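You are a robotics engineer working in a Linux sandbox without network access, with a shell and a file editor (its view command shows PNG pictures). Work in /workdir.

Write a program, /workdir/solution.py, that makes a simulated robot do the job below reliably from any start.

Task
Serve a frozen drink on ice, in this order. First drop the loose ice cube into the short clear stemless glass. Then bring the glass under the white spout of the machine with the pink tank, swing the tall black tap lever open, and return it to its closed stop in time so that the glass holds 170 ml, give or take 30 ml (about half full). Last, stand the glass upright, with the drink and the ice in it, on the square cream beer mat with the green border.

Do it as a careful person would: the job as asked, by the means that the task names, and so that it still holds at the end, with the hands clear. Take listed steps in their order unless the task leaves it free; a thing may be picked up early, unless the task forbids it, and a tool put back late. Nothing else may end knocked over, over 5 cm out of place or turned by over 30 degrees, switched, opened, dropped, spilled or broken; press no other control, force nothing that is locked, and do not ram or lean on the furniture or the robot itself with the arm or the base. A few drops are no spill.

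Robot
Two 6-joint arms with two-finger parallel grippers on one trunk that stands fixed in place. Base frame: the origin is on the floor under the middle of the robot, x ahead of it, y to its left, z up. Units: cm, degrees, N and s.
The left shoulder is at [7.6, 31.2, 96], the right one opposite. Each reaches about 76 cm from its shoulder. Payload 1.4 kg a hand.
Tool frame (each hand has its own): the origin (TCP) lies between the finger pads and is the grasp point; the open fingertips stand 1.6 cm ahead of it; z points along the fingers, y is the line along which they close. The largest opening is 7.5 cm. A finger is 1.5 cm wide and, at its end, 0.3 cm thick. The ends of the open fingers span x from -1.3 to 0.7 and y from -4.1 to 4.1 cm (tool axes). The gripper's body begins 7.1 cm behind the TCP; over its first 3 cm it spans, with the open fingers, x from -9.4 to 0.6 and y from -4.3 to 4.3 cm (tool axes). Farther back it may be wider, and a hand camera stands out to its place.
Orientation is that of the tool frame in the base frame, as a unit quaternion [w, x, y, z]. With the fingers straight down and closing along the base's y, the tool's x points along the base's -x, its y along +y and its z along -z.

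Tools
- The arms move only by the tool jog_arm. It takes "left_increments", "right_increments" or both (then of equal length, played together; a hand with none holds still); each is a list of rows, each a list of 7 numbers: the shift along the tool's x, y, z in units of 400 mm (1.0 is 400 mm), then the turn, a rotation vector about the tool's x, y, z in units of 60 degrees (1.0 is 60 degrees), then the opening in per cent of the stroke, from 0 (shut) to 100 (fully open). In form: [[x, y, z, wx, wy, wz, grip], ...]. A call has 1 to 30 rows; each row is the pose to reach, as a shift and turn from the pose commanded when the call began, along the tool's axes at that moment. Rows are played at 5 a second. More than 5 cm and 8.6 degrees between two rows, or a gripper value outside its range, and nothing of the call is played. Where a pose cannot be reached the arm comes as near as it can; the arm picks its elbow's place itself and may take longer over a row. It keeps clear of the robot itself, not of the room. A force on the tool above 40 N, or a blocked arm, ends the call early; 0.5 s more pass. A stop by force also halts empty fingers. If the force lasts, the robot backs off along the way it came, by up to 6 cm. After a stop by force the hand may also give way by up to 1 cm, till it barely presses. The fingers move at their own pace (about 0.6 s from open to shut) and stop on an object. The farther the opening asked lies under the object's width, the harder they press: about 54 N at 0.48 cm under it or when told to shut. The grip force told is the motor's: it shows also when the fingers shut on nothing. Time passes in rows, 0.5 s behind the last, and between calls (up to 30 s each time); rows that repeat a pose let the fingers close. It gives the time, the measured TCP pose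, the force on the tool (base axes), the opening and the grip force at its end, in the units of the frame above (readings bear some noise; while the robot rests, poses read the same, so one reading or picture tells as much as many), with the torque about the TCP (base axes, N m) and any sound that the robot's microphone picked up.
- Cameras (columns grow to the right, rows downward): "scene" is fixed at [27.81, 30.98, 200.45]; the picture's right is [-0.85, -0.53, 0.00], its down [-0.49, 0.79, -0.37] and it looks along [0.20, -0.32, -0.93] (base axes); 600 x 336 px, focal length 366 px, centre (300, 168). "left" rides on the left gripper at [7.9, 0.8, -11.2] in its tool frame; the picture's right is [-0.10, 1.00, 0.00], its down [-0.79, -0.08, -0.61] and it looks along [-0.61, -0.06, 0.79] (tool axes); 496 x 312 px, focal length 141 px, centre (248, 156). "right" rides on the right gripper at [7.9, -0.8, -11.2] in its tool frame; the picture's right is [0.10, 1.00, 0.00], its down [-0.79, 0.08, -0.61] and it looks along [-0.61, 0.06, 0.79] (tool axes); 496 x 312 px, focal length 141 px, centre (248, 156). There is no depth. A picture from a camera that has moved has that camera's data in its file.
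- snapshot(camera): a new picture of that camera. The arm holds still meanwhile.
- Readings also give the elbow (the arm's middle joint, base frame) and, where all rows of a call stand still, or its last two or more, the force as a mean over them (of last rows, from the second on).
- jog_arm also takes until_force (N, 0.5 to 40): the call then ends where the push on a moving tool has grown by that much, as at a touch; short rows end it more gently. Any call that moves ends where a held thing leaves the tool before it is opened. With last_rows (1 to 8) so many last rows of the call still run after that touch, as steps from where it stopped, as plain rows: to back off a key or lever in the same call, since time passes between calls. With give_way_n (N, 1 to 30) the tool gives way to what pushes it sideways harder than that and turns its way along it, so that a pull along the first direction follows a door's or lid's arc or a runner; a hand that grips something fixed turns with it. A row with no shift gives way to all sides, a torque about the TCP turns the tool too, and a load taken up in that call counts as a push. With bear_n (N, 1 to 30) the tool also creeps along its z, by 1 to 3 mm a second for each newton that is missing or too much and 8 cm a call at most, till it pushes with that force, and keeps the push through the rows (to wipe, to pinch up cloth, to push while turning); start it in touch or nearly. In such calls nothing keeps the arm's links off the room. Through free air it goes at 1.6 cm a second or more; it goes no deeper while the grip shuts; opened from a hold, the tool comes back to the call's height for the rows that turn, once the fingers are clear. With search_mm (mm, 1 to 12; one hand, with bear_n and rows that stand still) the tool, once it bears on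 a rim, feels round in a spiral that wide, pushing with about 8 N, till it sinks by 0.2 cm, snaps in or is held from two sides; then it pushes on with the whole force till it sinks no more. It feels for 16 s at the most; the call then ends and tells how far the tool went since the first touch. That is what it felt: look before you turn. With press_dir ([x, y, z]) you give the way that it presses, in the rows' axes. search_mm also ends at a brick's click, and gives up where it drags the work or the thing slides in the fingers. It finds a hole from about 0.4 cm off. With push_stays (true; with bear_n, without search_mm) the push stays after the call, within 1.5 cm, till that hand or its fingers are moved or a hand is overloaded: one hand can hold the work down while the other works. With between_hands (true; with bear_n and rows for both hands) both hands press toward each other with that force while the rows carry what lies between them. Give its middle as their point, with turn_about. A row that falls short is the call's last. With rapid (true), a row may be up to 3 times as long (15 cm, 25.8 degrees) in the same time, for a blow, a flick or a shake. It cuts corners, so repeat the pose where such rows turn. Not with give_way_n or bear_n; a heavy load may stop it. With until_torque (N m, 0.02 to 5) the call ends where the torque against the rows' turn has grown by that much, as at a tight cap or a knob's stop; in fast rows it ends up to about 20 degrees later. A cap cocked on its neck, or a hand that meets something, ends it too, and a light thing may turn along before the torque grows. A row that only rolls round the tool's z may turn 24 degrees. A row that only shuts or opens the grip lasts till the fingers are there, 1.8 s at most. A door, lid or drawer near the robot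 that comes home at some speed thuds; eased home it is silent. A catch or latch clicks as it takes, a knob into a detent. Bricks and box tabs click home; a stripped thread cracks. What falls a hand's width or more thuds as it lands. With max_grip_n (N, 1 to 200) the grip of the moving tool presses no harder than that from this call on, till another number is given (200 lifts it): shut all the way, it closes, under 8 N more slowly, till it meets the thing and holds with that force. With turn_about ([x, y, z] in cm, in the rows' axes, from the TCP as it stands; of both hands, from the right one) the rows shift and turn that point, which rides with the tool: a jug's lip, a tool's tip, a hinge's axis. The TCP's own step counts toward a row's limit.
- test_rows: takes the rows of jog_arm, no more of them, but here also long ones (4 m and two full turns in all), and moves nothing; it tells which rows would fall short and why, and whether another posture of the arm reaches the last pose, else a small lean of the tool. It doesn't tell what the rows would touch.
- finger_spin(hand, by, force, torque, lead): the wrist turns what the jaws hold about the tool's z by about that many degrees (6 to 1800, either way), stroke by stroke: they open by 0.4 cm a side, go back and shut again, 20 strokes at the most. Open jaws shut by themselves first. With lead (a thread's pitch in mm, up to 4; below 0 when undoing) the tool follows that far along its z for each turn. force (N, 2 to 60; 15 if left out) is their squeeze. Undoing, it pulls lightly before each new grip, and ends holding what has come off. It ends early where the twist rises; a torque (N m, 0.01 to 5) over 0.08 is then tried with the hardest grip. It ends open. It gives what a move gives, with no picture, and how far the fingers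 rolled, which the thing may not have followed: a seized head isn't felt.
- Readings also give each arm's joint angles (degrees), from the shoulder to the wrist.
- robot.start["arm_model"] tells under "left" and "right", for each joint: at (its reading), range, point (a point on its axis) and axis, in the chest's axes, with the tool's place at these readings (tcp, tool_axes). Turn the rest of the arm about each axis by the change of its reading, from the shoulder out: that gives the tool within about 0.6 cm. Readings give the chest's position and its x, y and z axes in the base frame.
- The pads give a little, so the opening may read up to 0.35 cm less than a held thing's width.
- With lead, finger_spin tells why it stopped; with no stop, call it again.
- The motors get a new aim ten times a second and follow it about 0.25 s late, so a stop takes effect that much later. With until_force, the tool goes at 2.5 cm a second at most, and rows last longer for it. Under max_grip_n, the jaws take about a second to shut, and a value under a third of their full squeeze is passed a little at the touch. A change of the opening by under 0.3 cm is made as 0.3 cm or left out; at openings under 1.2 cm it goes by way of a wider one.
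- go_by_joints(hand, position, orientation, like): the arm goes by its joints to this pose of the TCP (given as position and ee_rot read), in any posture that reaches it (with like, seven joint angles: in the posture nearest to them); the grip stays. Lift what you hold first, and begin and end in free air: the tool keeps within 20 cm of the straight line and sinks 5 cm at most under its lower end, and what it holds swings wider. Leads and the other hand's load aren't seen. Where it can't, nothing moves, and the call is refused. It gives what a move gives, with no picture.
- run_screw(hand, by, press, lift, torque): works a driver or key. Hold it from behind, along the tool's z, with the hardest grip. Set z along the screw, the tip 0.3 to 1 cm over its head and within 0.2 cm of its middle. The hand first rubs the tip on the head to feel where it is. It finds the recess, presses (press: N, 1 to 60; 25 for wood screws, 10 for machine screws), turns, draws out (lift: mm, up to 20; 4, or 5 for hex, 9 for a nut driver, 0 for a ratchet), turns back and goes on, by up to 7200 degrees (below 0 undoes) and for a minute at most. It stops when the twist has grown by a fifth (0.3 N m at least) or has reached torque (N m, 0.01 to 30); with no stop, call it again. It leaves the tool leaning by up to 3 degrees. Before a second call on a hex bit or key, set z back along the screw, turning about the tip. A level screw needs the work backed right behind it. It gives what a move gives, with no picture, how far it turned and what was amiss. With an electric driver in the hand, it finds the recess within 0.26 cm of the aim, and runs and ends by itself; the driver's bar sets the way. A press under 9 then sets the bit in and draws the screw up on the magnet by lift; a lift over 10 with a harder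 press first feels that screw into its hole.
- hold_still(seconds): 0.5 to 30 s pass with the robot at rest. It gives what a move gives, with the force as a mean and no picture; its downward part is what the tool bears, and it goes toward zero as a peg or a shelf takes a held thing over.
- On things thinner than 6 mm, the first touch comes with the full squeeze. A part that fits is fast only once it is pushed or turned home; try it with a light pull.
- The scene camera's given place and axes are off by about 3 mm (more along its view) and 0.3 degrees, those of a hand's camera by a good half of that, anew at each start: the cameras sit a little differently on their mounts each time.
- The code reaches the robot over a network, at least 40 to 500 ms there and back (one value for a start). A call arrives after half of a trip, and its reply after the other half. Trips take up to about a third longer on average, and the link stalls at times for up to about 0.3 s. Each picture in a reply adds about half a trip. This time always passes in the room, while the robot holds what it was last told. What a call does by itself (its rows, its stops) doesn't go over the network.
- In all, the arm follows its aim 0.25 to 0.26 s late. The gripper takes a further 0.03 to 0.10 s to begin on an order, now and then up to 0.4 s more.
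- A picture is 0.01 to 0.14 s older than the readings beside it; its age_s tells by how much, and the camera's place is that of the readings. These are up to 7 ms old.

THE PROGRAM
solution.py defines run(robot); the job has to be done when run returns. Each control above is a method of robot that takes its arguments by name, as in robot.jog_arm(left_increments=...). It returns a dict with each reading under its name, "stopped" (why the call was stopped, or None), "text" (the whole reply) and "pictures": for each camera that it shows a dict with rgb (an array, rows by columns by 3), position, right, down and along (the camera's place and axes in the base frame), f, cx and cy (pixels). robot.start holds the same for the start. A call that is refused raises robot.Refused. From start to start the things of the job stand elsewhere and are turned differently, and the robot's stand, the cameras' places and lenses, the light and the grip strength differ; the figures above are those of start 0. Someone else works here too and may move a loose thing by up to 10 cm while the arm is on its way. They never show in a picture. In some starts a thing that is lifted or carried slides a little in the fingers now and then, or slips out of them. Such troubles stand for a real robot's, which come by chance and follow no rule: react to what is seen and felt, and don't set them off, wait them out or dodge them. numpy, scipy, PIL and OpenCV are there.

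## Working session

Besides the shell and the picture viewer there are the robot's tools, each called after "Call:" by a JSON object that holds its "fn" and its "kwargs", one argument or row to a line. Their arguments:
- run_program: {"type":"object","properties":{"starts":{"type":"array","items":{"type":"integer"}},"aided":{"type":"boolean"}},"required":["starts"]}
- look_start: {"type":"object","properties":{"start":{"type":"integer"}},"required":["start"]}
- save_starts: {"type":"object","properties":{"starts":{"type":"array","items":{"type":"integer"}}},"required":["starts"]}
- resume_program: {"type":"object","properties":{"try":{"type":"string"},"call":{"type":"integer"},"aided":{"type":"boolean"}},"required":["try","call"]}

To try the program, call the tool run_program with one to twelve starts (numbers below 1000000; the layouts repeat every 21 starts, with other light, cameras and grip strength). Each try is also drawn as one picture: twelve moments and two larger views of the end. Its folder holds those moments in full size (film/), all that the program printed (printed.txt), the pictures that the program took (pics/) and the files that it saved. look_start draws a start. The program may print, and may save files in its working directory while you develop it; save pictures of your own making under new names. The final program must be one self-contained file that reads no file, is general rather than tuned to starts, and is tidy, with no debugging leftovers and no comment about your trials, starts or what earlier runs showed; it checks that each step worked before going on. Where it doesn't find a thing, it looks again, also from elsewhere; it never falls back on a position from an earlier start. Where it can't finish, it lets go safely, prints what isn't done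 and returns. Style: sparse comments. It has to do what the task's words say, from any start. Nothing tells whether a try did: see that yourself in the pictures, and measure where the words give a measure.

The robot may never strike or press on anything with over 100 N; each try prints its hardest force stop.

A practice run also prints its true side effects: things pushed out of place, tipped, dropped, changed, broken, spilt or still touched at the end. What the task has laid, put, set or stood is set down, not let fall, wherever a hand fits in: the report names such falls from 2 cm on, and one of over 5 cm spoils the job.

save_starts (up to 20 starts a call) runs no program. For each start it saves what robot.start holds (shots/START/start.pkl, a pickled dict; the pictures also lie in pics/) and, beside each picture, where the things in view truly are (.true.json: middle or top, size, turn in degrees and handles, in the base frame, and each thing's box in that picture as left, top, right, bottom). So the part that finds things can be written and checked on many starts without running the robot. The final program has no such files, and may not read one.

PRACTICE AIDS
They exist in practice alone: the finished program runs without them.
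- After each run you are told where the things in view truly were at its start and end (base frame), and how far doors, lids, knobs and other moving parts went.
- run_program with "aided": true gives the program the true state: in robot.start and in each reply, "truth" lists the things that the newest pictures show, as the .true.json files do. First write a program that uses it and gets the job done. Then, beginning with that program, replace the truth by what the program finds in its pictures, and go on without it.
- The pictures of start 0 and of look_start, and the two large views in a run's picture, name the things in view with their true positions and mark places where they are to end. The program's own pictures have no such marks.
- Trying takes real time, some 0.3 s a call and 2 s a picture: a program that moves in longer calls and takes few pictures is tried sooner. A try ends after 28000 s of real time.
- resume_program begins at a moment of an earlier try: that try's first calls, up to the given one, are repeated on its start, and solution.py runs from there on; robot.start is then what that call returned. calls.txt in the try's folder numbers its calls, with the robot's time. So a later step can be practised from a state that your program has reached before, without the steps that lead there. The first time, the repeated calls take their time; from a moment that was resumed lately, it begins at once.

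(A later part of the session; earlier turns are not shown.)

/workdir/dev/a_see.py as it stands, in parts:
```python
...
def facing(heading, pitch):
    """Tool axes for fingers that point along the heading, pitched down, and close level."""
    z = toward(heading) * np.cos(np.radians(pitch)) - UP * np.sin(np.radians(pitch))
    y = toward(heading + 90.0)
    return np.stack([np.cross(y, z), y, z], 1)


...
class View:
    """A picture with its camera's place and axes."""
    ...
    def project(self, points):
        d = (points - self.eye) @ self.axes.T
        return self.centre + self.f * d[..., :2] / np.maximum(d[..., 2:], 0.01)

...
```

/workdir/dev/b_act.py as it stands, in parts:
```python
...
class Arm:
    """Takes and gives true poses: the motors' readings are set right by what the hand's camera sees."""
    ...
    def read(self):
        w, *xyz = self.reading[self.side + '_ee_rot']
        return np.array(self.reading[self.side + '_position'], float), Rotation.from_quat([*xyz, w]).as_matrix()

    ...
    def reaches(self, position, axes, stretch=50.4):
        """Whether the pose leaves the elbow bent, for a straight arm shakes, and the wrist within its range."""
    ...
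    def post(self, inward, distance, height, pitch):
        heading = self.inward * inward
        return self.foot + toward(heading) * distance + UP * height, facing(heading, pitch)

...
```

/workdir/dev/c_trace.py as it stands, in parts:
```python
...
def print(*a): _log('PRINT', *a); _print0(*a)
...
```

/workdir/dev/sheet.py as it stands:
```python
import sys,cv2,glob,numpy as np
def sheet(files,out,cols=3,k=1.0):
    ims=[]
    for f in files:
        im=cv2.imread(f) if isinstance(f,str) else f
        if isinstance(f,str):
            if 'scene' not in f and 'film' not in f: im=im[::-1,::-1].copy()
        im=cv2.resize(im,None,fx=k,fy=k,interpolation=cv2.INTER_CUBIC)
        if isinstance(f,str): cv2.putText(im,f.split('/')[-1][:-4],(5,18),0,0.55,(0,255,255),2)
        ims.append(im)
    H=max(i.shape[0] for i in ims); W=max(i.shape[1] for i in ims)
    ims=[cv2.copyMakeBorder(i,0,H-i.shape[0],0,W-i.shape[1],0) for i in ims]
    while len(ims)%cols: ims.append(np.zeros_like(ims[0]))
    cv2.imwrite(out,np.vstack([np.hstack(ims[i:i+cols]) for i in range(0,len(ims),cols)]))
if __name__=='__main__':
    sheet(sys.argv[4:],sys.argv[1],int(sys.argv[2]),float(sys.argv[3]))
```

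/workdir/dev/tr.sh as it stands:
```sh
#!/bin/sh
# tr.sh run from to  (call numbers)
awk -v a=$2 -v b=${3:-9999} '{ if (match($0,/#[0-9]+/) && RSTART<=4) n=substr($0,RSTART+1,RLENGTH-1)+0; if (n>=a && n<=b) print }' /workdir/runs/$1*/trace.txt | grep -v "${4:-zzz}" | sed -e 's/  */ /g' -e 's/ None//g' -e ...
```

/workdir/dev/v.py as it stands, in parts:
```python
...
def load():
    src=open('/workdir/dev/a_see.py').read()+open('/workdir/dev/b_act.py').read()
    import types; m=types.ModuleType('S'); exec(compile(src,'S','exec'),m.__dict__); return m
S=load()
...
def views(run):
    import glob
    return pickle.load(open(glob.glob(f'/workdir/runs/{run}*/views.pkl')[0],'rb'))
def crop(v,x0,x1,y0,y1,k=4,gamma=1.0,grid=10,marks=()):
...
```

View /workdir/runs/015_start1/film.png

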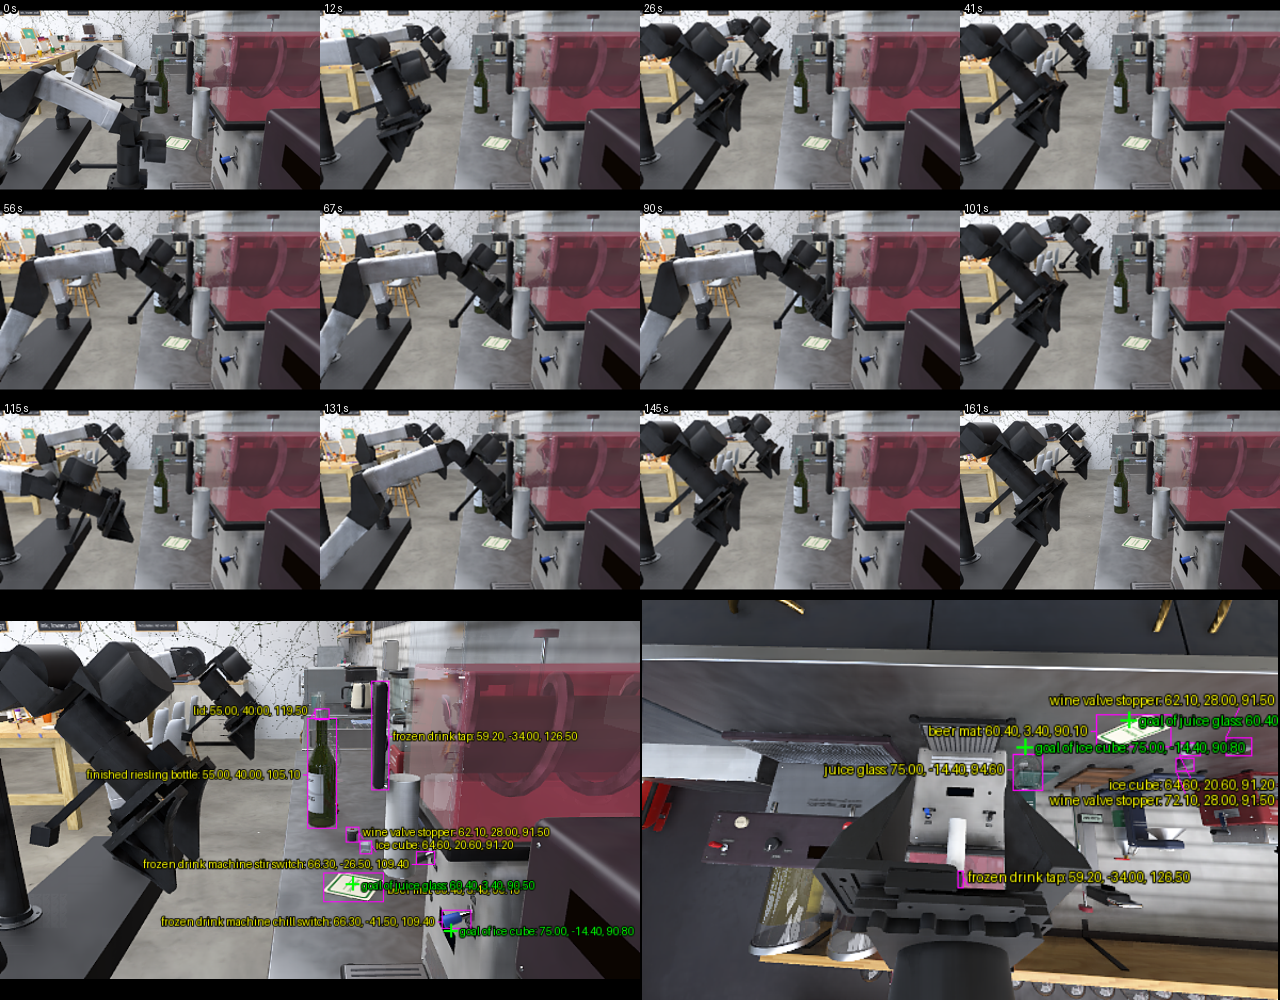

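```bash
cd /workdir && dev/tr.sh 015_start3 0 999 'TRUE cube\|snap\| look ' | sed -n '20,175p' | sed 's/F \[[^]]*\] //' | cut -c1-130
```

```text
 find_glass 0.61 [50.07 2.96 89.41] | 0.49 [49.72 3.34 90.12] (1.3s)
#26 t53 l [ 42.5 16.7 115. ] [-19.3 45. -0.2] w 7.5 travel<locate<locate_ice
 find_ice 0.79 [48.84 14.87 90.7 21. ] | 0.67 [74.59 37.71 92.95 -9. ] (0.7s)
#29 t60 l [ 37.1 33.2 111.2] [ 5.8 50. -0.1] w 7.5 travel<park<use<locate<locate_ice
#30 t63 r [ 42.6 -16.9 114.9] [19.5 45.1 0.1] w 7.5 travel<locate<locate_ice
 find_ice 0.90 [48.6 15.26 91.52 21. ] | 0.78 [ 60.35 0.02 92.85 -36. ] (0.7s)
#33 t69 r [ 36.9 -33.3 111. ] [-6. 50.1 -0.1] w 7.5 travel<park<use
#34 t73 l [ 40.9 8.8 107.8] [-30.8 40.4 -0.1] w 7.5 travel<sight_glass
 find_glass 0.63 [49.72 2.98 89.89] | 0.34 [39.57 2.94 89.49] (0.5s)
#37 t79 l [ 39.3 13.8 103.2] [11.1 53.8 -0.2] w 4.99 travel<take_ice
 find_ice 0.90 [49.21 15.02 90.56 24. ] | 0.43 [44.78 27.69 90.17 -9. ] (0.7s)
#40 t85 l [45.5 14.2 96.8] [11.7 53.6 0.1] w 4.99 reach<take_ice
 find_ice 0.90 [48.59 15.01 91.16 27. ] | 0.74 [47.69 14.82 91.44 24. ] (0.6s)
#43 t91 l [48.1 14.8 92.8] [11.6 53.5 -0.1] w 4.99 reach<take_ice
#44 t92 l [48.1 14.8 92.1] [11.5 54. 0. ] trim [-0.1 0.1 -0.7 -0. 0.4 -0. ] w 4.99 reach<take_ice
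#45 t96 l [48. 14.8 91.9] [11.3 54.2 -0. ] trim [-0.1 0.1 -0.7 -0. 0.4 -0. ] w 2.35 grip<take_ice
#46 t97 l [46.7 14.7 94.2] [11. 55.6 0.8] trim [-0.1 0.1 -0.7 -0. 0.4 -0. ] w 2.35 take_ice
#47 t100 l [ 48.8 14.9 102. ] [-19. 46.3 0. ] w 2.35 travel<take_ice
#48 t103 l [ 48.4 4.1 102.5] [-31.3 37.2 -0.1] w 2.35 travel<hover
 refine 0.27 [49.55 2.98 90.31]
#51 t108 l [ 48.9 3.4 101.6] [-31.7 44.6 -0.3] w 2.35 reach
#52 t110 l [ 49. 3.5 101.6] [-31.6 44.5 -0.3] w 4.16 grip
#53 t112 l [ 48.1 4. 102.7] [-31.6 46.2 -0. ] w 4.16 add_ice
#54 t114 l [ 41.2 8. 108. ] [-31.6 40.2 0.1] w 7.46 travel<sight_glass
 find_glass 0.64 [49.71 2.97 90.17] | 0.63 [49.71 2.95 90.17] (0.5s)
 find_ice 0.90 [49.38 2.64 91.83 3. ] | 0.63 [46.23 4.65 94.17 45. ] (0.3s)
#57 t120 l [ 36.8 33.2 111. ] [ 5.9 50. 0.1] w 7.46 travel<park<use<take_glass
#58 t125 r [ 41.6 -3.5 107.9] [36.6 40.7 -0.1] w 7.5 travel<sight_glass<take_glass
 find_glass 0.63 [49.93 3.9 90.28] | 0.62 [49.97 3.98 90.2 ] (0.4s)
#61 t130 r [ 48.6 2.5 102.7] [37.2 37.3 -0. ] w 7.5 travel<hover<take_glass
 refine 0.24 [49.8 3.79 90.29]
#64 t136 r [ 49.9 3.8 100. ] [37.7 21.9 -0.1] w 7.5 reach<take_glass
#65 t137 r [50. 3.7 98.4] [37.7 20.6 -0. ] w 7.5 reach<take_glass
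#66 t139 r [49.8 3.8 98.1] [37.7 20.4 0.2] trim [-0.2 0.1 -0.5 -0.2 0.3 -0. ] w 7.5 reach<take_glass
 TRUE glass [49.8, 3.6, 94.6] 0
#67 t141 r [49.8 3.9 98.2] [37.8 20.4 0.3] trim [-0.2 0.1 -0.5 -0.2 0.3 -0. ] w 6.97 grip<take_glass
 TRUE glass [49.4, 3.6, 95.2] 3
#68 t143 r [49.7 3.9 98.9] [37.6 23. 0.1] trim [-0.2 0.1 0. -0.2 0.3 -0. ] w 6.97 reach<hold_glass<carry
 TRUE glass [49.5, 3.7, 96.5] 1
#69 t145 r [ 49.8 3.8 100.2] [37.5 21.5 0.1] trim [ 0. 0. 1.1 0.8 -1.2 0. ] w 6.97 reach<hold_glass<carry
 TRUE glass [57.5, -2.9, 96.7] 1
#70 t148 r [ 57.9 -2.9 100.6] [27.7 20.7 0. ] w 6.82 reach<hold_glass<carry
 TRUE glass [57.6, -3.0, 98.5] 1
#71 t150 r [ 58.1 -2.9 102.4] [27.6 22.1 0. ] w 6.82 reach<hold_glass<carry
 TRUE glass [57.7, -3.0, 99.0] 1
#72 t152 r [ 58.1 -3. 103. ] [27.5 21.9 0. ] trim [-0. -0.2 0.9 0.5 -0.9 -0.3] w 6.82 reach<hold_glass<carry
 TRUE glass [57.9, -18.9, 99.0] 1
#73 t156 r [ 58.3 -19. 102.8] [12. 22.1 0. ] w 6.82 reach<hold_glass<carry
 TRUE glass [61.2, -18.8, 99.9] 1
#74 t158 r [ 61.6 -19. 103.7] [11.3 20.9 0. ] w 6.82 reach<hold_glass<carry
 TRUE glass [61.2, -18.9, 97.7] 1
#75 t161 r [ 61.6 -19. 101.5] [11.4 21. -0. ] w 6.82 hold_glass<set_down
 TRUE glass [61.3, -18.9, 97.6] 1
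#76 t163 r [ 61.6 -19. 101.4] [11.2 20.5 0.1] w 6.82 hold_glass<set_down
 TRUE glass [61.4, -18.9, 97.6] 0
#77 t165 r [ 61.6 -19. 101.4] [11.2 20.5 0.1] w 7.5 grip<set_down
#78 t167 r [ 61.7 -19. 103.5] [11.3 21.4 0.1] w 7.5 set_down
#79 t168 r [ 55.9 -20.2 104.9] [11.3 21.2 0.1] w 7.5 set_down
#80 t170 r [ 49.9 -21.4 108.4] [11.3 28.4 0.2] w 7.5 travel<sight_glass
 find_glass 0.41 [ 61.33 -19.23 93.16] | 0.26 [ 55.46 -19.98 93.25] (0.5s)
#83 t175 r [ 44.4 -19.3 113.2] [ 0.4 25. -0.4] w 7.5 travel<take_lever<fill
#84 t177 r [ 45.2 -19.1 120.2] [ 0.3 19.9 0.5] w 7.5 travel<take_lever<fill
 find_machine 0.76 [ 62.38 -19.12 89.78] (0.1s)
#87 t182 r [ 53.5 -19.1 129.2] [-0.1 0.7 -0. ] w 7.5 travel<take_lever<fill
#88 t185 r [ 59.5 -19. 129.7] [-0. -0.4 0.3] w 7.5 reach<take_lever<fill
#89 t190 r [ 59.6 -19.2 129.6] [-0.2 0.1 -0. ] w 2.99 grip<take_lever<fill
#90 t194 l [ 38.8 1.6 106.8] [-40.5 35.6 -0.1] w 7.46 travel<fill
#91 t197 l [ 49.3 -7.6 102.9] [-41. 28.4 0.1] w 7.46 travel<fill
 gauge [ 62.38 -19.12 93. ] 0 ml level 0.00
 TRUE tap [56.3, -19.0, 125.5] 31.9
#95 t202 r [ 55. -19. 128.2] [ 0.5 -35.2 -0.4] w 2.99 swing<pour<fill
 TRUE tap [58.5, -19.0, 126.4] 6.9
#96 t204 r [ 58.5 -19. 129.5] [ 0.4 -10.1 -0.1] w 2.99 swing<pour<fill
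 gauge [ 63.7 -21.37 93.39] 94 ml level 3.68
 gauge [ 61.47 -20.25 93.69] 114 ml level 4.16
 TRUE tap [58.5, -19.0, 126.4] 6.8
 gauge [ 60.8 -19.57 94.04] 99 ml level 3.80
 TRUE tap [58.4, -19.0, 126.4] 8.8
#103 t212 r [ 58.2 -19. 129.4] [ 0.2 -12.5 -0.1] w 2.99 swing<pour<fill
 gauge [ 60.93 -19.7 93.96] 144 ml level 4.88
 gauge [ 61.11 -19.95 93.92] 148 ml level 4.96
 gauge [ 61.17 -20.01 93.86] 176 ml level 5.64
 TRUE tap [59.2, -19.0, 126.5] -0.0
#110 t220 r [ 59.6 -19.2 129.5] [-0.4 6.9 -0.1] w 2.97 swing<pour<fill
 gauge [ 60.79 -19.56 93.94] 179 ml level 5.72
#114 t226 r [ 59.5 -19.1 129.6] [-0.4 7. -0.1] w 7.5 grip<leave_lever<fill
#115 t229 r [ 49. -19. 127.2] [0.1 3.8 0.1] w 7.5 leave_lever<fill
 gauge [ 60.79 -19.56 93.94] 181 ml level 5.76
#118 t236 r [ 42.2 -20.7 118.1] [14.2 29.7 -0. ] w 7.5 travel<park<use<locate<locate_mat
#119 t239 r [ 37.1 -33.1 111.3] [-6. 49.2 0.1] w 7.5 travel<park<use<locate<locate_mat
#120 t240 l [ 49.4 -7.8 103. ] [-41.1 28.4 0.2] w 7.46 travel<park<locate<locate_mat
#121 t244 l [ 34.2 5.4 107.1] [-41.2 29.7 0.1] w 7.46 travel<park<locate<locate_mat
#122 t248 l [ 36.8 33. 111. ] [ 5.8 49.8 -0.2] w 7.46 travel<park<locate<locate_mat
#123 t251 l [ 42.6 16.8 115. ] [-19.9 44.9 -0.1] w 7.46 travel<locate<locate_mat
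 find_mat 0.82 [ 64.91 0.6 90.18 -46. ] | 0.58 [ 63.87 1.6 90.57 -44. ] (0.6s)
#126 t257 l [ 37. 33.1 110.9] [ 5.8 49.8 -0.1] w 7.46 travel<park<use<take_glass
#127 t260 r [ 49.2 -21.8 109.3] [10.6 28. 0.1] w 7.5 travel<sight_glass<take_glass
 find_drink 0.80 [ 61.32 -18.99 93.4 ] | 0.71 [ 61.35 -18.61 93.34] (0.1s)
#130 t265 r [ 57.1 -19.8 104. ] [11.1 22.2 0.2] w 7.5 travel<hover<take_glass
 refine 0.75 [ 61.13 -19.03 93.4 ]
 refine 0.75 [ 61.11 -19.04 93.35]
#133 t269 r [ 61. -19. 103.4] [11.3 21.4 0.2] w 7.5 reach<take_glass
#134 t271 r [ 61.1 -19.1 101.5] [11.2 20.8 0.2] w 7.5 reach<take_glass
#135 t272 r [ 61.2 -19.1 101. ] [11. 21. 0.2] trim [ 0.1 0. -0.5 -0.2 0.1 0.1] w 7.5 reach<take_glass
 TRUE glass [61.4, -19.0, 97.6] 0
#136 t274 r [ 61.2 -19. 100.9] [11.1 21. -0.1] trim [ 0.1 0. -0.5 -0.2 0.1 0.1] w 7.08 grip<take_glass
 TRUE glass [61.3, -19.0, 98.6] 2
#137 t276 r [ 61.2 -19.1 102.1] [11.3 22.7 -0.1] trim [ 0.1 0. 0. -0.2 0.1 0.1] w 7.08 reach<hold_glass<carry
 TRUE glass [61.4, -19.0, 98.8] 1
#138 t278 r [ 61.3 -19.1 102.3] [11.3 22.4 -0.1] trim [-0. 0.1 0.7 0.2 -1.3 0.1] w 7.08 reach<hold_glass<carry
 TRUE glass [58.6, -19.1, 97.6] 0
 STOPPED stopped in row 5 (right hand): the held thing left the tool; the commanded pose is now the measured 
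#139 t282 r [ 59.4 -18.9 105. ] [11.9 17.3 0. ] w 1.28 reach<hold_glass<carry
PRINT Setback: the right arm stopped: stopped in row 5 (right hand): the held thing left the tool; the commanded pose is now the m
#140 t284 r [ 59.4 -19. 105. ] [11.8 17.3 0.1] w 7.5 grip<make_safe
#141 t287 r [ 42.5 -22.2 107.2] [11.9 29.5 0.1] w 7.5 travel<park<make_safe
#142 t289 r [ 36.9 -33. 110.9] [-5.8 49.7 0.1] w 7.5 travel<park<make_safe
#144 t294 l [ 42.7 16.7 114.9] [-19.6 44.7 -0.3] w 7.46 travel<locate<locate_mat
 find_mat 0.82 [ 64.84 0.6 90.29 -45.5 ] | 0.53 [ 63.52 1.79 90.86 -47. ] (0.6s)
#147 t300 l [ 37.1 33.1 110.7] [ 5.9 50.1 0. ] w 7.46 travel<park<use<take_glass
#148 t302 r [ 49.2 -21.5 109.2] [11. 28. 0.2] w 7.5 travel<sight_glass<take_glass
 find_drink 0.79 [ 58.25 -19.2 93.41] | 0.79 [ 58.21 -19.21 93.47] (0.2s)
#151 t307 r [ 54.2 -20.1 104.5] [11.6 21.7 0.2] w 7.5 travel<hover<take_glass
 refine 0.73 [ 58.25 -19.2 93.28]
 refine 0.73 [ 58.33 -19.18 93.2 ]
#154 t312 r [ 58. -19.3 103.3] [11.6 21.5 0.2] w 7.5 reach<take_glass
#155 t314 r [ 58.3 -19.2 101.4] [11.6 20.6 0.1] w 7.5 reach<take_glass
#156 t315 r [ 58.3 -19.2 100.9] [11.5 20.8 0.2] trim [ 0. 0. -0.5 -0.1 0.4 0.1] w 7.5 reach<take_glass
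#157 t317 r [ 58.3 -19.2 100.9] [11.6 20.8 0.2] trim [ 0. 0. -0.5 -0.1 0.4 0.1] w 6.97 grip<take_glass
 TRUE glass [58.5, -19.1, 98.6] 1
#158 t320 r [ 58.3 -19.2 102.1] [11.9 23.1 -0. ] trim [ 0. 0. 0. -0.1 0.4 0.1] w 6.97 reach<hold_glass<carry
 TRUE glass [58.8, -19.2, 99.0] 1
#159 t321 r [ 58.5 -19.2 102.5] [11.5 22.1 -0.1] trim [-0. 0.1 0.7 0.3 -1.4 -0.1] w 6.97 reach<hold_glass<carry
#160 t322 r [ 58.5 -19.2 102.5] [11.5 22.2 -0. ] w 6.97 reach<hold_glass<carry
 TRUE glass [58.8, -3.2, 99.2] 0
#161 t327 r [ 58.5 -3.3 102.8] [27. 21.9 0.1] w 6.97 reach<hold_glass<carry
 TRUE glass [58.8, -3.2, 96.7] 0
#162 t329 r [ 58.5 -3.2 100.3] [27. 22. 0.1] w 6.97 reach<hold_glass<carry
 TRUE glass [65.3, 0.5, 96.0] 0
#163 t332 r [65. 0.5 99.6] [27.3 21.8 -0. ] w 6.97 reach<hold_glass<carry
 TRUE glass [65.3, 0.6, 96.0] 0
 find_mat 0.55 [ 66.46 2.81 89.67 -46. ] | 0.50 [ 65.73 1.7 90.51 -47. ] (0.6s)
 TRUE glass [65.3, 0.6, 96.1] 0
#166 t336 r [65. 0.5 99.7] [27.4 22. -0. ] w 6.97 reach<hold_glass<carry
 TRUE glass [67.1, 2.5, 96.1] 0
#167 t338 r [66.7 2.4 99.8] [28.1 21.6 -0.1] w 6.97 reach<hold_glass<carry
 TRUE glass [66.9, 3.0, 96.1] 0
#168 t339 r [66.5 2.9 99.7] [28.6 21.5 -0.1] trim [-0.2 0.3 0.1 0.3 -0.5 0.3] w 6.97 reach<hold_glass<carry
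 TRUE glass [66.9, 3.0, 96.0] 0
 find_mat 0.40 [ 66.09 2.43 89.78 -46. ] | 0.39 [ 66.16 0.86 89.73 -46. ] (0.5s)
 find_mat 0.70 [ 65.26 1.14 89.89 -46. ] | 0.39 [60.53 2.13 91.95 35. ] (0.5s)
 TRUE glass [66.8, 3.0, 96.0] 0
#173 t346 r [66.5 2.9 99.7] [28.5 21.7 -0.2] trim [-0.2 0.3 0. 0.3 -0.5 0.3] w 6.97 reach<hold_glass<carry
 TRUE glass [65.6, 2.1, 94.8] 0
 TRUE mat [64.5, 0.9, 90.1] 0
#174 t347 r [65.4 1.7 98.6] [28.1 22.3 -0. ] w 6.97 reach<hold_glass<carry
```

```bash
cd /workdir && python3 - <<'E'
import json,glob
seen={}
for s in range(21):
    T={}
    for c in ('scene','left','right'):
        for t in json.load(open(f'shots/{s}/pics/000_{c}.true.json'))['things']: T.setdefault(t['name'],t)
    ty=None
    for k in T:
        if k=='frozen drink tap': ty=T[k]['centre'][1]
    if ty is None and 'finished riesling bottle' in T: ty=T['finished riesling bottle']['centre'][1]-74
    g=lambda k:T[k]['centre'][:2] if k in T else None
    print(s,ty,'glass',g('juice glass'),'ice',g('ice cube'),'mat',g('beer mat'))
    for k,t in T.items():
        if ty is not None and k not in seen: seen[k]=([t['centre'][0],round(t['centre'][1]-ty,1),t['centre'][2]],t.get('size'))
for k,v in seen.items(): print(k,v)
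E
```

```text
0 -24.0 glass [54.0, -4.7] ice [46.6, 26.1] mat [61.4, 15.0]
1 -34.0 glass [69.3, -12.5] ice [64.6, 20.6] mat [60.4, 3.4]
2 -29.0 glass [49.6, -3.6] ice [50.9, 15.0] mat [60.9, 14.2]
3 -19.0 glass [49.6, 3.8] ice [48.5, 15.5] mat [64.8, 1.0]
4 -19.0 glass [55.1, 15.5] ice [62.6, 27.1] mat [69.4, 18.1]
5 -24.0 glass [65.2, -4.3] ice [62.7, 31.4] mat [57.5, 22.4]
6 -29.0 glass [54.8, 3.1] ice [54.1, 10.6] mat [67.7, 10.6]
7 -24.0 glass [54.3, 1.6] ice [50.5, 21.2] mat [67.4, 18.1]
8 -24.0 glass [58.0, -1.2] ice [49.0, 20.9] mat [59.1, 22.7]
9 -19.0 glass [56.2, 0.1] ice [57.7, 38.3] mat [57.7, 13.9]
10 -19.0 glass [52.8, 7.8] ice [50.0, 19.0] mat [69.0, 25.8]
11 -24.0 glass [53.7, -5.8] ice [52.1, 19.2] mat [60.8, 13.9]
12 -24.0 glass [57.0, 0.9] ice [49.6, 24.8] mat [58.6, 15.6]
13 -24.0 glass [54.3, -7.3] ice [52.5, 9.6] mat [63.9, 11.8]
14 -29.0 glass [55.8, -8.1] ice [51.4, 24.2] mat [54.1, 8.6]
15 -29.0 glass [60.0, -9.7] ice [58.2, 25.0] mat [63.5, 8.8]
16 -29.0 glass [49.3, -16.4] ice [57.0, 25.1] mat [59.4, 11.0]
17 -29.0 glass [57.7, -10.6] ice [57.8, 19.4] mat [51.9, 3.3]
18 -29.0 glass [68.7, -5.8] ice [56.9, 16.9] mat [65.2, 8.4]
19 -19.0 glass [58.1, 1.5] ice [47.2, 30.3] mat [61.3, 19.7]
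20 -19.0 glass [52.2, 7.0] ice [65.1, 27.2] mat [65.0, 10.0]
ice cube ([46.6, 50.1, 91.2], [2.4, 2.4, 2.4])
juice glass ([54.0, 19.3, 94.6], [8.2, 8.2, 9.2])
beer mat ([61.4, 39.0, 90.1], [9.4, 9.4, 0.2])
finished riesling bottle ([55.0, 74.0, 105.1], [7.4, 7.4, 30.3])
tongs ([55.5, 94.3, 91.5], [26.9, 4.5, 3.0])
wine valve stopper ([59.7, 62.0, 91.5], [3.2, 3.2, 2.9])
frozen drink machine stir switch ([66.3, 7.5, 109.4], None)
lid ([55.0, 74.0, 119.5], [3.5, 3.5, 2.2])
wine dispenser red wine button ([67.3, -26.5, 113.8], None)
cutlery cabinet top drawer ([65.4, 101.5, 74.4], None)
cup cabinet top drawer ([63.5, -36.0, 69.2], None)
frozen drink tap ([59.2, 0.0, 126.5], None)
frozen drink machine chill switch ([66.3, -7.5, 109.4], None)
mixer cabinet left door ([48.9, 57.7, 47.0], None)
mixer cabinet right door ([48.9, 15.3, 47.0], None)
```

```bash
cd /workdir/dev && ./tr.sh 015_start2 160 999 'TRUE cube\|snap\| look ' | grep -A40 -m1 'sight_mat\|find_mat 0.[3-6]' | sed 's/F \[[^]]*\] //' | cut -c1-130 | head -40; python3 - <<'E'
from v import *
from sheet import sheet
V=views('015_start3')
g=[v for v in V if v['who'].startswith('gauge')]
ims=[]
for v in g:
    u,w=S.View(v['pic']).project(np.array(v['T']['glass'][0])).astype(int)
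    ims.append(crop(v,u-30,u+30,w-30,w+55,5,grid=0)[::-1,::-1].copy())
    print(v['T']['cube'],v['T']['glass'],v['T']['tap'][2])
sheet(ims,'../out/a.png',5,1)
ims=[v['pic']['rgb'][::-1,::-1,::-1].copy() for r in ('015_start3','015_start2') for v in views(r) if v['who'].startswith('sight_mat')]
sheet([i[100:,90:410] for i in ims],'../out/b.png',3,1.6)
E
```

```text
 find_mat 0.55 [ 64.61 13.71 88.97 -32.5 ] | 0.49 [ 62.04 14.11 89.93 -32.5 ] (0.5s)
 TRUE glass [61.3, 14.2, 96.6] 0
#167 t336 l [61.6 14.3 99.7] [-16. 25.3 -0. ] trim [ 0.5 0.1 0. -0.4 -0.8 0.5] w 7.1 reach<hold_glass<carry
 TRUE glass [64.0, 13.5, 96.6] 1
#168 t337 l [64.4 13.7 99.8] [-15.6 25.5 0.1] w 7.1 reach<hold_glass<carry
 find_mat 0.44 [ 64.95 13. 87.91 -32.5 ] | 0.18 [ 63.96 7.87 87.6 -32. ] (0.6s)
 TRUE glass [64.1, 13.5, 96.6] 1
 find_mat 0.76 [ 61.3 14.79 89.52 -32. ] | 0.69 [ 60.71 14.22 89.92 -29. ] (0.5s)
 TRUE glass [64.1, 13.5, 96.5] 1
#174 t346 l [64.4 13.7 99.7] [-15.5 25.5 0.1] w 7.1 reach<hold_glass<carry
 TRUE glass [60.9, 14.5, 95.5] 1
 TRUE mat [60.8, 14.2, 90.1] 0
#175 t348 l [61.3 14.6 98.8] [-15.5 27. 0.1] w 7.1 reach<hold_glass<carry
 TRUE glass [60.9, 14.5, 96.1] 0
#176 t349 l [61.2 14.7 99.3] [-15.6 25.8 0.1] trim [-0. 0.1 0.9 -0.5 -1.7 0.1] w 7.1 reach<hold_glass<carry
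 find_mat 0.66 [ 63.9 12.74 89.14 -32. ] | 0.62 [ 62.01 14.18 89.95 -32. ] (0.5s)
 TRUE glass [60.9, 14.5, 95.6] 0
#179 t353 l [61.2 14.8 98.8] [-15.5 25.2 -0.1] trim [-0. 0.1 0. -0.5 -1.7 0.1] w 7.1 reach<hold_glass<carry
 TRUE glass [60.8, 14.6, 95.8] 0
#180 t355 l [61.2 14.8 99. ] [-15.4 25.4 -0. ] trim [ 0.1 0.2 0.8 -0.5 -1.8 0.2] w 7.1 reach<hold_glass<carry
 TRUE glass [61.0, 14.5, 96.5] 1
#181 t356 l [61.4 14.7 99.7] [-15.4 25.1 0. ] trim [ 0.2 0.2 1.5 -0.6 -2.2 0.2] w 7.1 reach<hold_glass<carry
 TRUE glass [63.4, 13.0, 96.5] 0
#182 t358 l [63.6 12.9 99.8] [-16.4 25.7 0.1] w 7.1 reach<hold_glass<carry
 find_mat 0.49 [ 65.07 12.86 87.87 -32. ] | 0.15 [ 63.62 18.8 92.4 -51. ] (0.5s)
 TRUE glass [63.4, 13.0, 96.6] 0
 find_mat 0.75 [ 61.15 14.84 89.45 -32.5 ] | 0.71 [ 59.87 13.04 90.32 -32. ] (0.5s)
 TRUE glass [63.6, 12.9, 94.8] 1
#187 t366 l [63.9 12.9 98. ] [-16.3 24.7 0.2] w 7.1 hold_glass<set_down
 TRUE glass [63.7, 12.8, 94.8] 0
 TRUE mat [60.9, 14.2, 90.1] 0
#188 t370 l [64. 12.8 97.8] [-16.4 24.2 0.2] w 7.1 hold_glass<set_down
#189 t371 l [64. 12.8 97.8] [-16.3 24.2 -0. ] w 7.49 grip<set_down
#190 t373 l [64. 12.8 99.8] [-16.5 25.1 0.1] w 7.49 set_down
#191 t375 l [ 58.4 14.5 101.2] [-16.5 25. 0.2] w 7.49 set_down
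#192 t377 l [ 54.3 15.7 108.2] [-16.5 39.1 0.1] w 7.49 travel<sight_glass
 find_drink 0.83 [63.9 12.88 90.33] | 0.61 [64.96 12.54 91.05] (0.2s)
 find_mat 0.51 [ 62.82 13.4 89.36 -32.5 ] | 0.51 [ 62.81 13.38 89.4 -32. ] (0.6s)
#195 t383 l [ 41.7 19.6 107.9] [-16.4 30.6 -0.1] w 7.49 travel<park<make_safe
#196 t386 l [ 36.8 33.1 110.9] [ 5.8 49.7 -0.2] w 7.49 travel<park<make_safe
([60.9, -19.1, 94.7], 180, None) ([61.4, -18.9, 97.6], 0, None) -0.0
([62.2, -18.6, 95.5], 179, None) ([61.4, -18.9, 97.6], 0, None) 6.9
([62.3, -18.4, 95.7], 179, None) ([61.4, -18.9, 97.6], 0, None) 6.9
([62.2, -18.5, 96.1], 178, None) ([61.4, -18.9, 97.6], 0, None) 6.8
([61.3, -18.7, 96.6], 178, None) ([61.4, -18.9, 97.6], 0, None) 8.8
([61.4, -18.8, 97.0], 179, None) ([61.4, -18.9, 97.6], 0, None) 8.8
([61.1, -19.1, 97.4], 179, None) ([61.4, -18.9, 97.6], 0, None) 8.8
([62.3, -19.9, 97.8], 178, None) ([61.4, -18.9, 97.6], 0, None) -0.0
([62.3, -19.9, 97.8], 178, None) ([61.4, -18.9, 97.6], 0, None) -0.0
```

View /workdir/out/a.png

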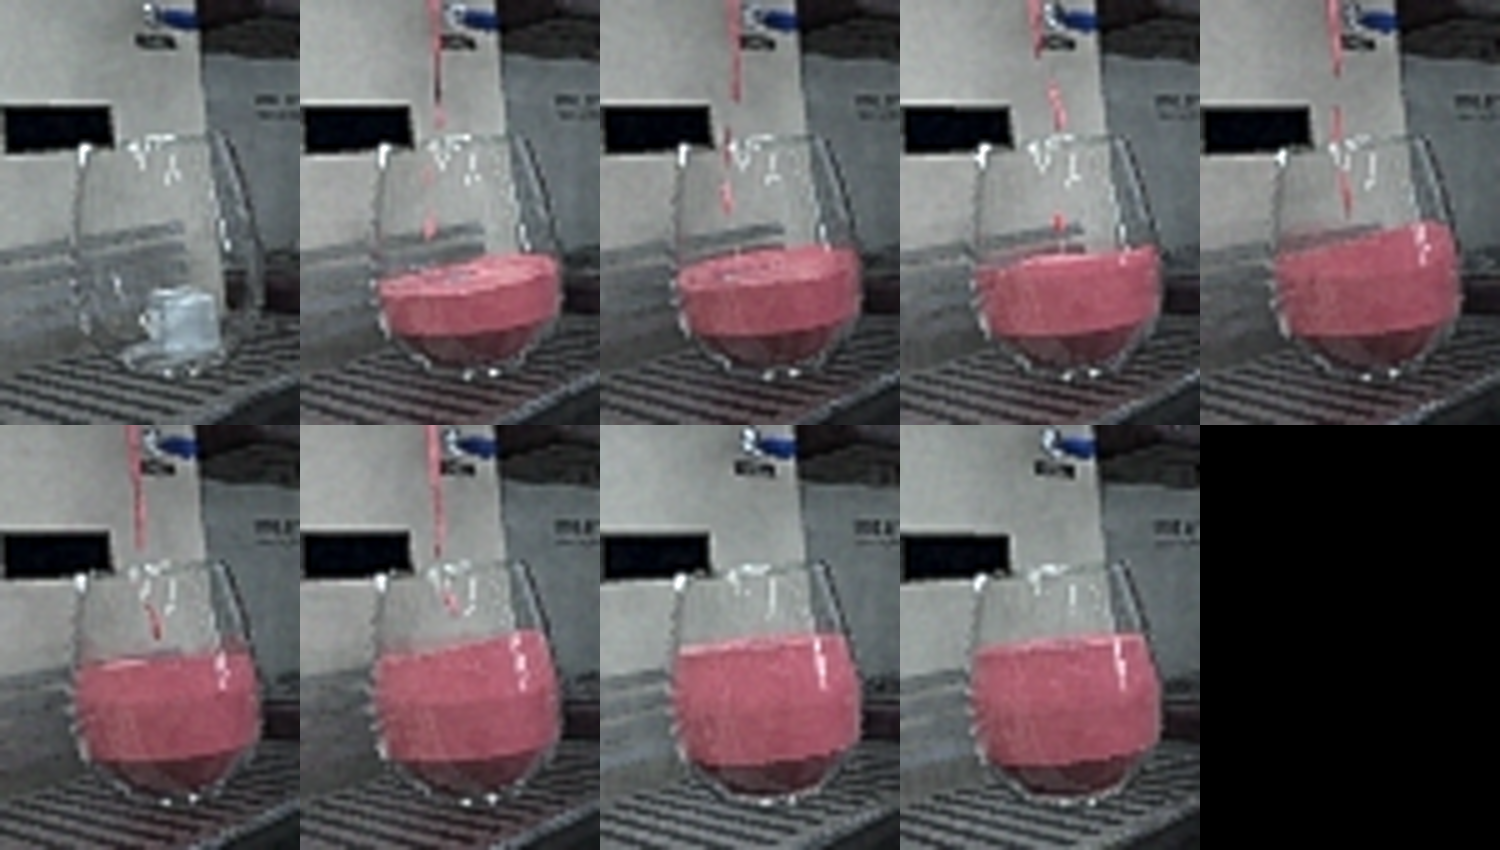

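View /workdir/out/b.png

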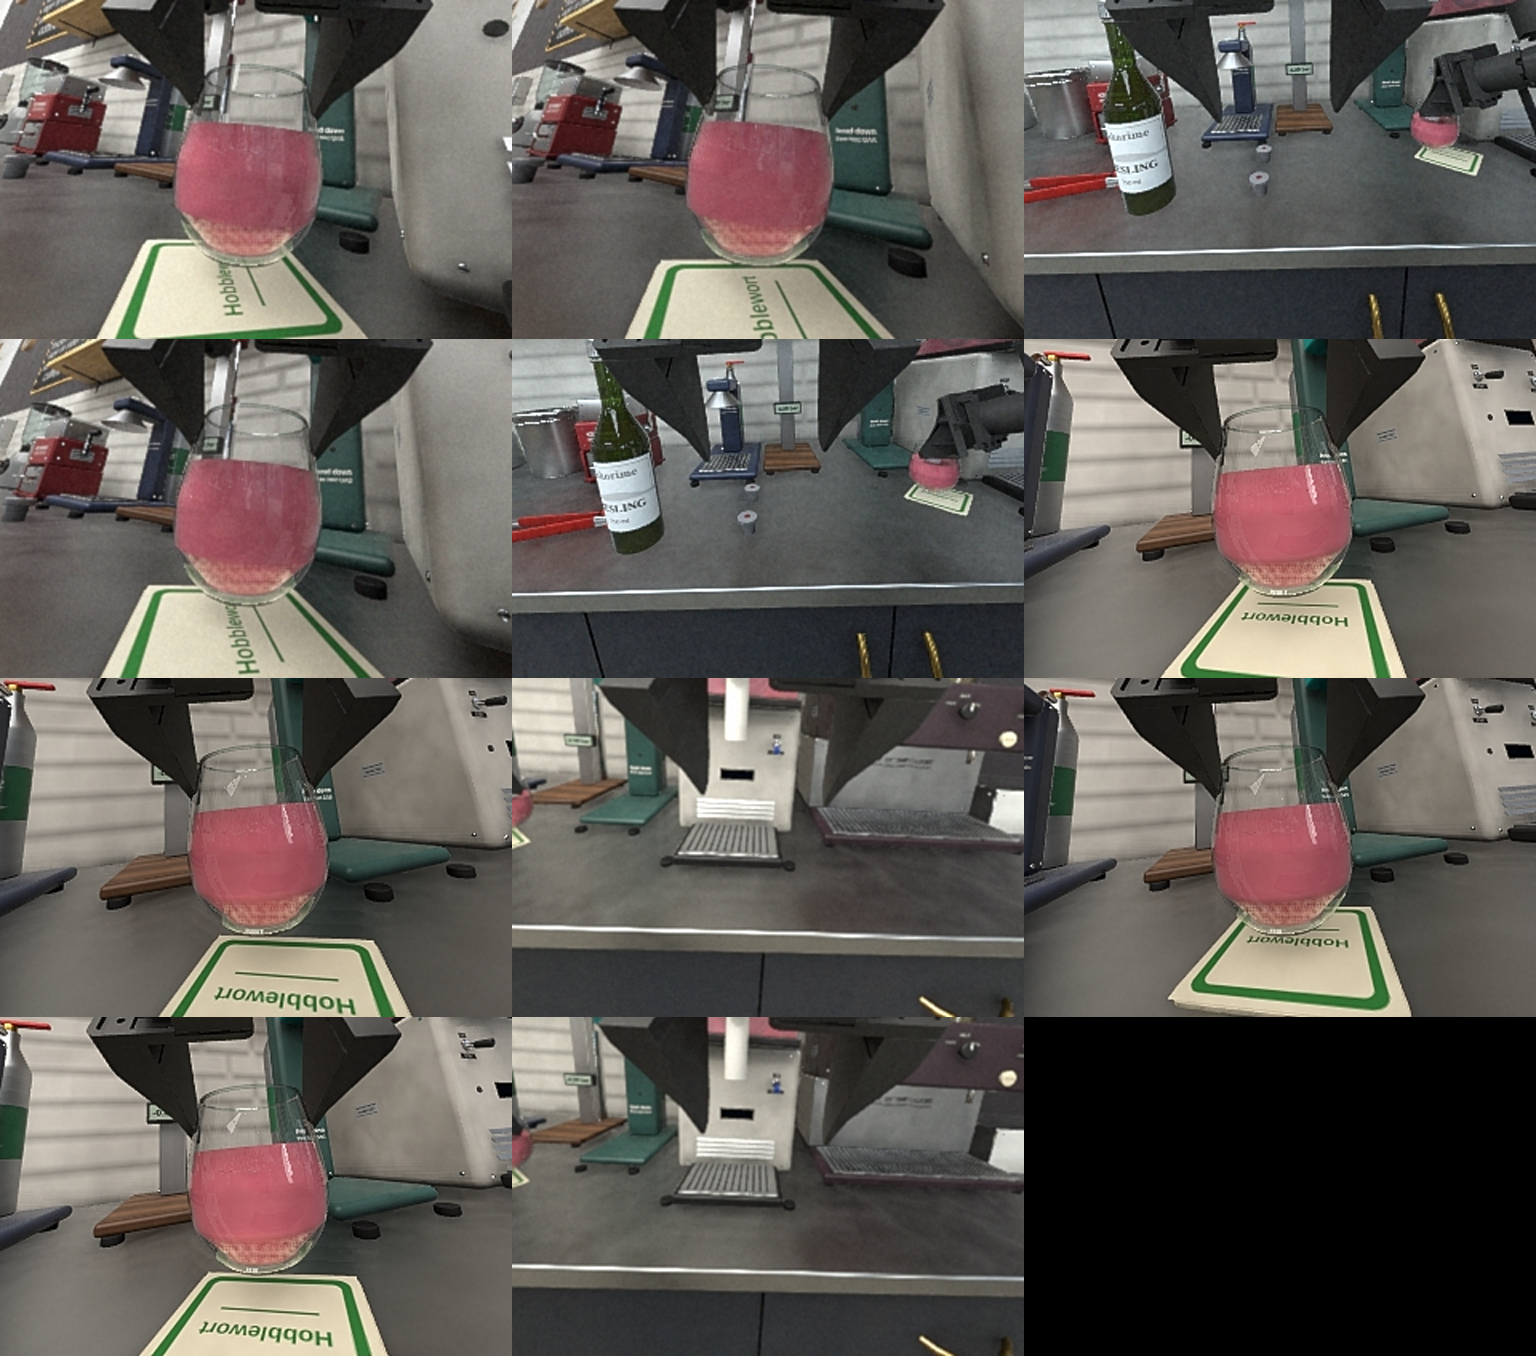

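```bash
cd /workdir/dev && cat > ov.py <<'E'
from v import *
from sheet import sheet
def draw(v,boxes,ty,k=2.2,gamma=0.8):
    im=crop(v,0,496,0,312,k,gamma,grid=0); W=S.View(v['pic'])
    for (x0,x1,y0,y1,z0,z1) in boxes:
        c=np.array([[x,y+ty,z] for x in (x0,x1) for y in (y0,y1) for z in (z0,z1)],float)
        for i in range(8):
            for b in (1,2,4):
                if not i&b:
                    p=np.linspace(c[i],c[i|b],12); ok=(p-W.eye)@W.axes[2]>2
                    uv=((W.project(p[ok])+.5)*k).astype(np.int32)
                    if len(uv)>1: cv2.polylines(im,[uv],False,(0,255,0),1,cv2.LINE_AA)
    return im[::-1,::-1].copy()
E
python3 - <<'E'
from ov import *
V=views('014'); V1=views('015_start1')
for i,v in enumerate(V1): print(i,v['n'],v['side'],v['who'][:20],v['pic']['position'])
B=[(68,100,-11.5,11.5,90,116.6),(64,100,-10,10,116.6,145),(76,100,19,35,90,94),(78,100,22,32,116,124)]
sheet([draw(V[38],B,-29,1.6),draw(V[41],B,-29,1.6),draw(V[3],B,-29,1.6),draw(V1[[v['n'] for v in V1].index(32)],B,-34,1.6)],'../out/a.png',2,1)
E
```

```text
0 5 left survey [ 23.47  32.72 114.92]
1 10 right survey [ 23.86 -32.36 115.54]
2 13 right sight_machine<survey [ 26.69 -29.   114.56]
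3 17 left survey [ 29.96  22.02 117.47]
4 21 right locate<locate_glass< [ 30.19 -22.16 117.4 ]
5 25 left locate<locate_ice<ad [ 30.13  22.1  117.46]
6 28 left free_spot<move_aside [ 30.11  22.05 117.45]
7 32 right sight_glass<take_gla [ 46.44 -19.4  109.5 ]
8 35 right hover<take_glass<mov [ 54.63 -17.24 103.04]
9 39 right sight_glass<hover<ta [ 46.76 -19.39 108.43]
10 42 right sight_glass<hover<ta [ 51.92 -20.07 108.44]
11 47 left free_spot<move_aside [ 30.06  22.03 117.36]
12 55 left free_spot<move_aside [ 30.06  22.05 117.24]
13 59 right sight_glass<take_gla [ 47.71 -20.62 110.18]
14 66 left free_spot<move_aside [ 30.13  22.11 117.39]
15 70 right sight_glass<take_gla [ 47.38 -21.37 110.71]
16 77 left free_spot<move_aside [ 30.33  21.89 117.27]
17 81 right sight_glass<take_gla [ 47.49 -21.4  110.59]
```

View /workdir/out/a.png

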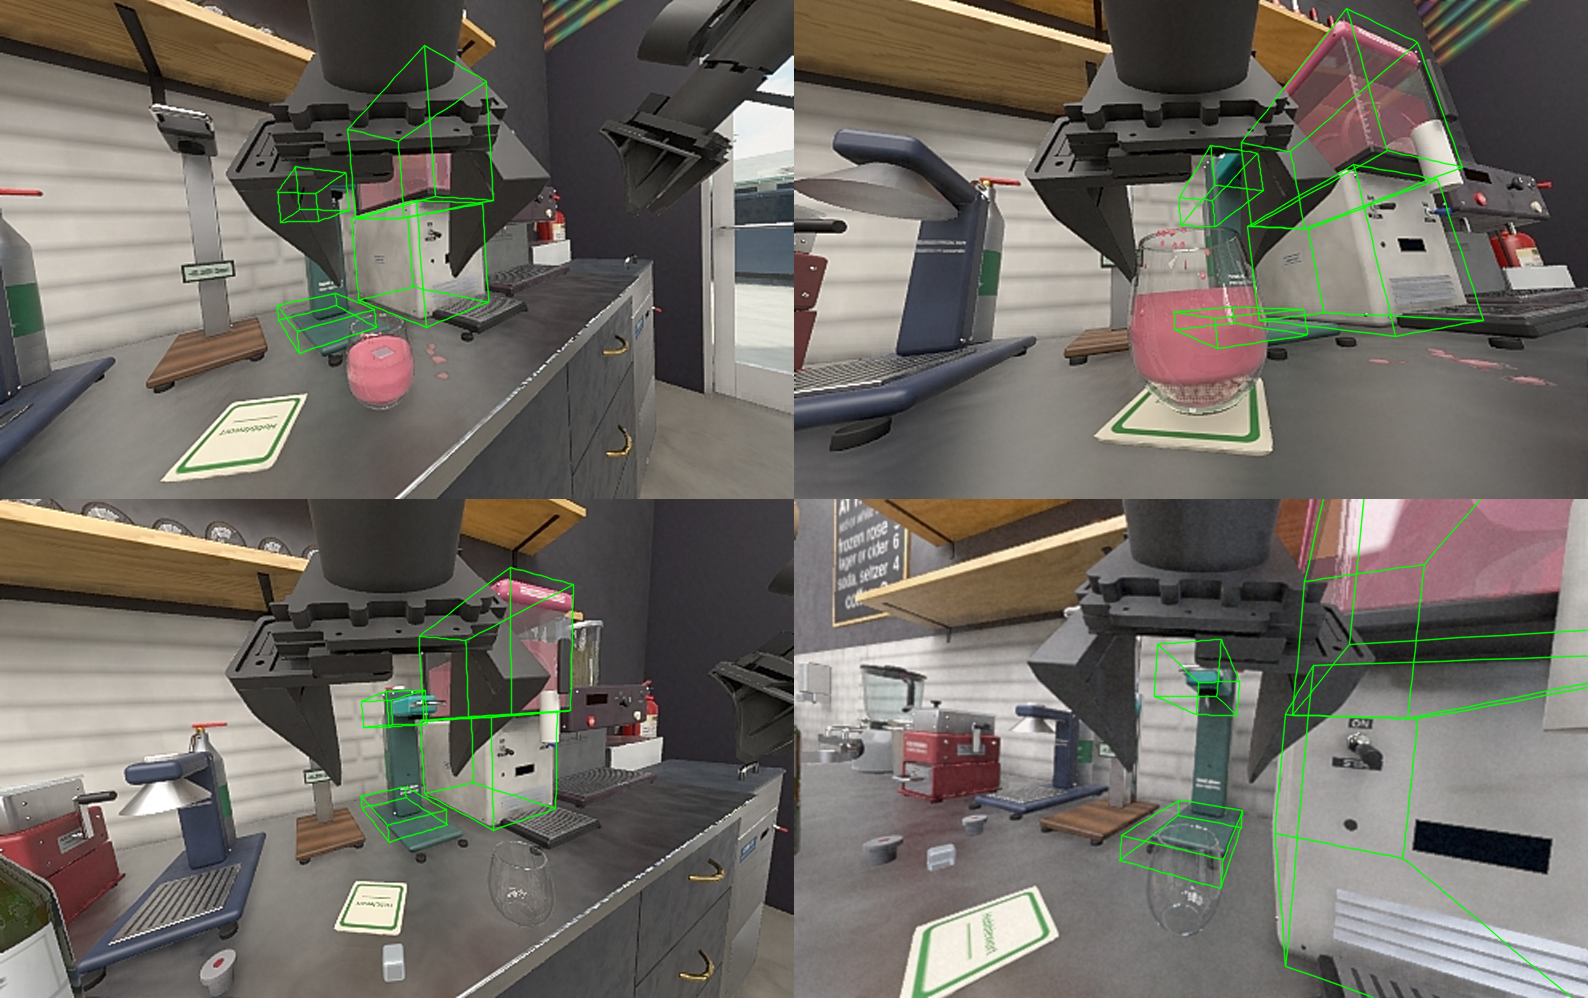

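```bash
cd /workdir/dev && python3 - <<'E'
from ov import *
import pickle
class R: start=pickle.load(open('../shots/0/start.pkl','rb'))
a=S.Arm(R,'right')
print('max r by pitch (rows) and height (cols 97.6 99.6 102 104 108), for D 49.3 | 50.4 | 51.1')
for p in (14,17,19,21,25,28,32,37,45):
    row=[]
    for D in (49.3,50.4,51.1):
        for z in (97.6,99.6,102,108):
            ok=[r for r in np.arange(30,85,.25) if a.reaches(*a.post(0,r,z,p),D)]
            row.append('%4.1f-%4.1f'%(min(ok),max(ok)) if ok else '    -    ')
        row.append('|')
    print(p,*row)
V=views('014'); v=V[38]; W=S.View(v['pic'])
# the right hand, parked
p=np.array([36.7,-32.9,110.6]); A=S.facing(-8.9,48.3)
k=5; x0,x1,y0,y1=0,140,180,312
pts=[[0,s*3.75,1.6] for s in(-1,1)]+[[x,s*6.3,-5.9] for s in(-1,1) for x in (0.4,-9.4)]+[[7.9,-.8,-11.2],[-4.4,0,-16.65]]
im=crop(v,x0,x1,y0,y1,k,0.5,grid=0,marks=W.project(p+np.array(pts)@A.T))[::-1,::-1]
V3=[x for x in views('015_start3') if x['who'].startswith('sight_mat')]; v=V3[2]; W=S.View(v['pic'])
p=np.array([66.5,2.9,99.7]); A=S.facing(28.6,21.5)
im2=crop(v,50,190,100,232,k,0.5,grid=0,marks=W.project(p+np.array(pts)@A.T))[::-1,::-1]
cv2.imwrite('../out/a.png',np.hstack([im,im2]))
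E
```

```text
max r by pitch (rows) and height (cols 97.6 99.6 102 104 108), for D 49.3 | 50.4 | 51.1
14 30.0-72.0 30.0-71.5 30.0-70.8 30.0-68.2 | 30.0-73.2 30.0-72.8 30.0-72.0 30.0-69.5 | 30.0-74.0 30.0-73.5 30.0-72.8 30.0-70.2 |
17 30.0-71.2 30.0-70.5 30.0-69.8 30.0-67.0 | 30.0-72.2 30.0-71.8 30.0-71.0 30.0-68.2 | 30.0-73.0 30.0-72.5 30.0-71.8 30.0-69.0 |
19 30.0-70.5 30.0-70.0 30.0-69.0 30.0-66.2 | 30.0-71.8 30.0-71.0 30.0-70.2 30.0-67.5 | 30.0-72.5 30.0-71.8 30.0-71.0 30.0-68.2 |
21 30.0-70.0 30.0-69.2 30.0-68.2 30.0-65.5 | 30.0-71.0 30.0-70.5 30.0-69.5 30.0-66.8 | 30.0-71.8 30.0-71.2 30.0-70.2 30.0-67.5 |
25 30.0-68.5 30.0-67.8 30.0-66.8 30.0-63.5 | 30.0-69.8 30.0-69.0 30.0-68.0 30.0-65.0 | 30.0-70.5 30.0-69.8 30.0-68.8 30.0-65.8 |
28 30.0-67.5 30.0-66.8 30.0-65.5 30.0-62.2 | 30.0-68.5 30.0-67.8 30.0-66.8 30.0-63.5 | 30.0-69.2 30.0-68.5 30.0-67.5 30.0-64.2 |
32 30.0-65.8 30.0-65.0 30.0-63.8 30.0-60.2 | 30.0-67.0 30.0-66.2 30.0-65.0 30.0-61.5 | 30.0-67.8 30.0-67.0 30.0-65.8 30.0-62.2 |
37 30.0-63.8 30.0-62.8 30.0-61.5 30.0-57.5 | 30.0-64.8 30.0-64.0 30.0-62.8 30.0-59.0 | 30.0-65.8 30.0-64.8 30.0-63.5 30.0-59.8 |
45 30.0-60.0 30.0-59.0 30.0-57.5 30.0-53.2 | 30.0-61.2 30.0-60.2 30.0-58.8 30.0-54.5 | 30.0-62.0 30.0-61.0 30.0-59.8 30.0-55.5 |
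```

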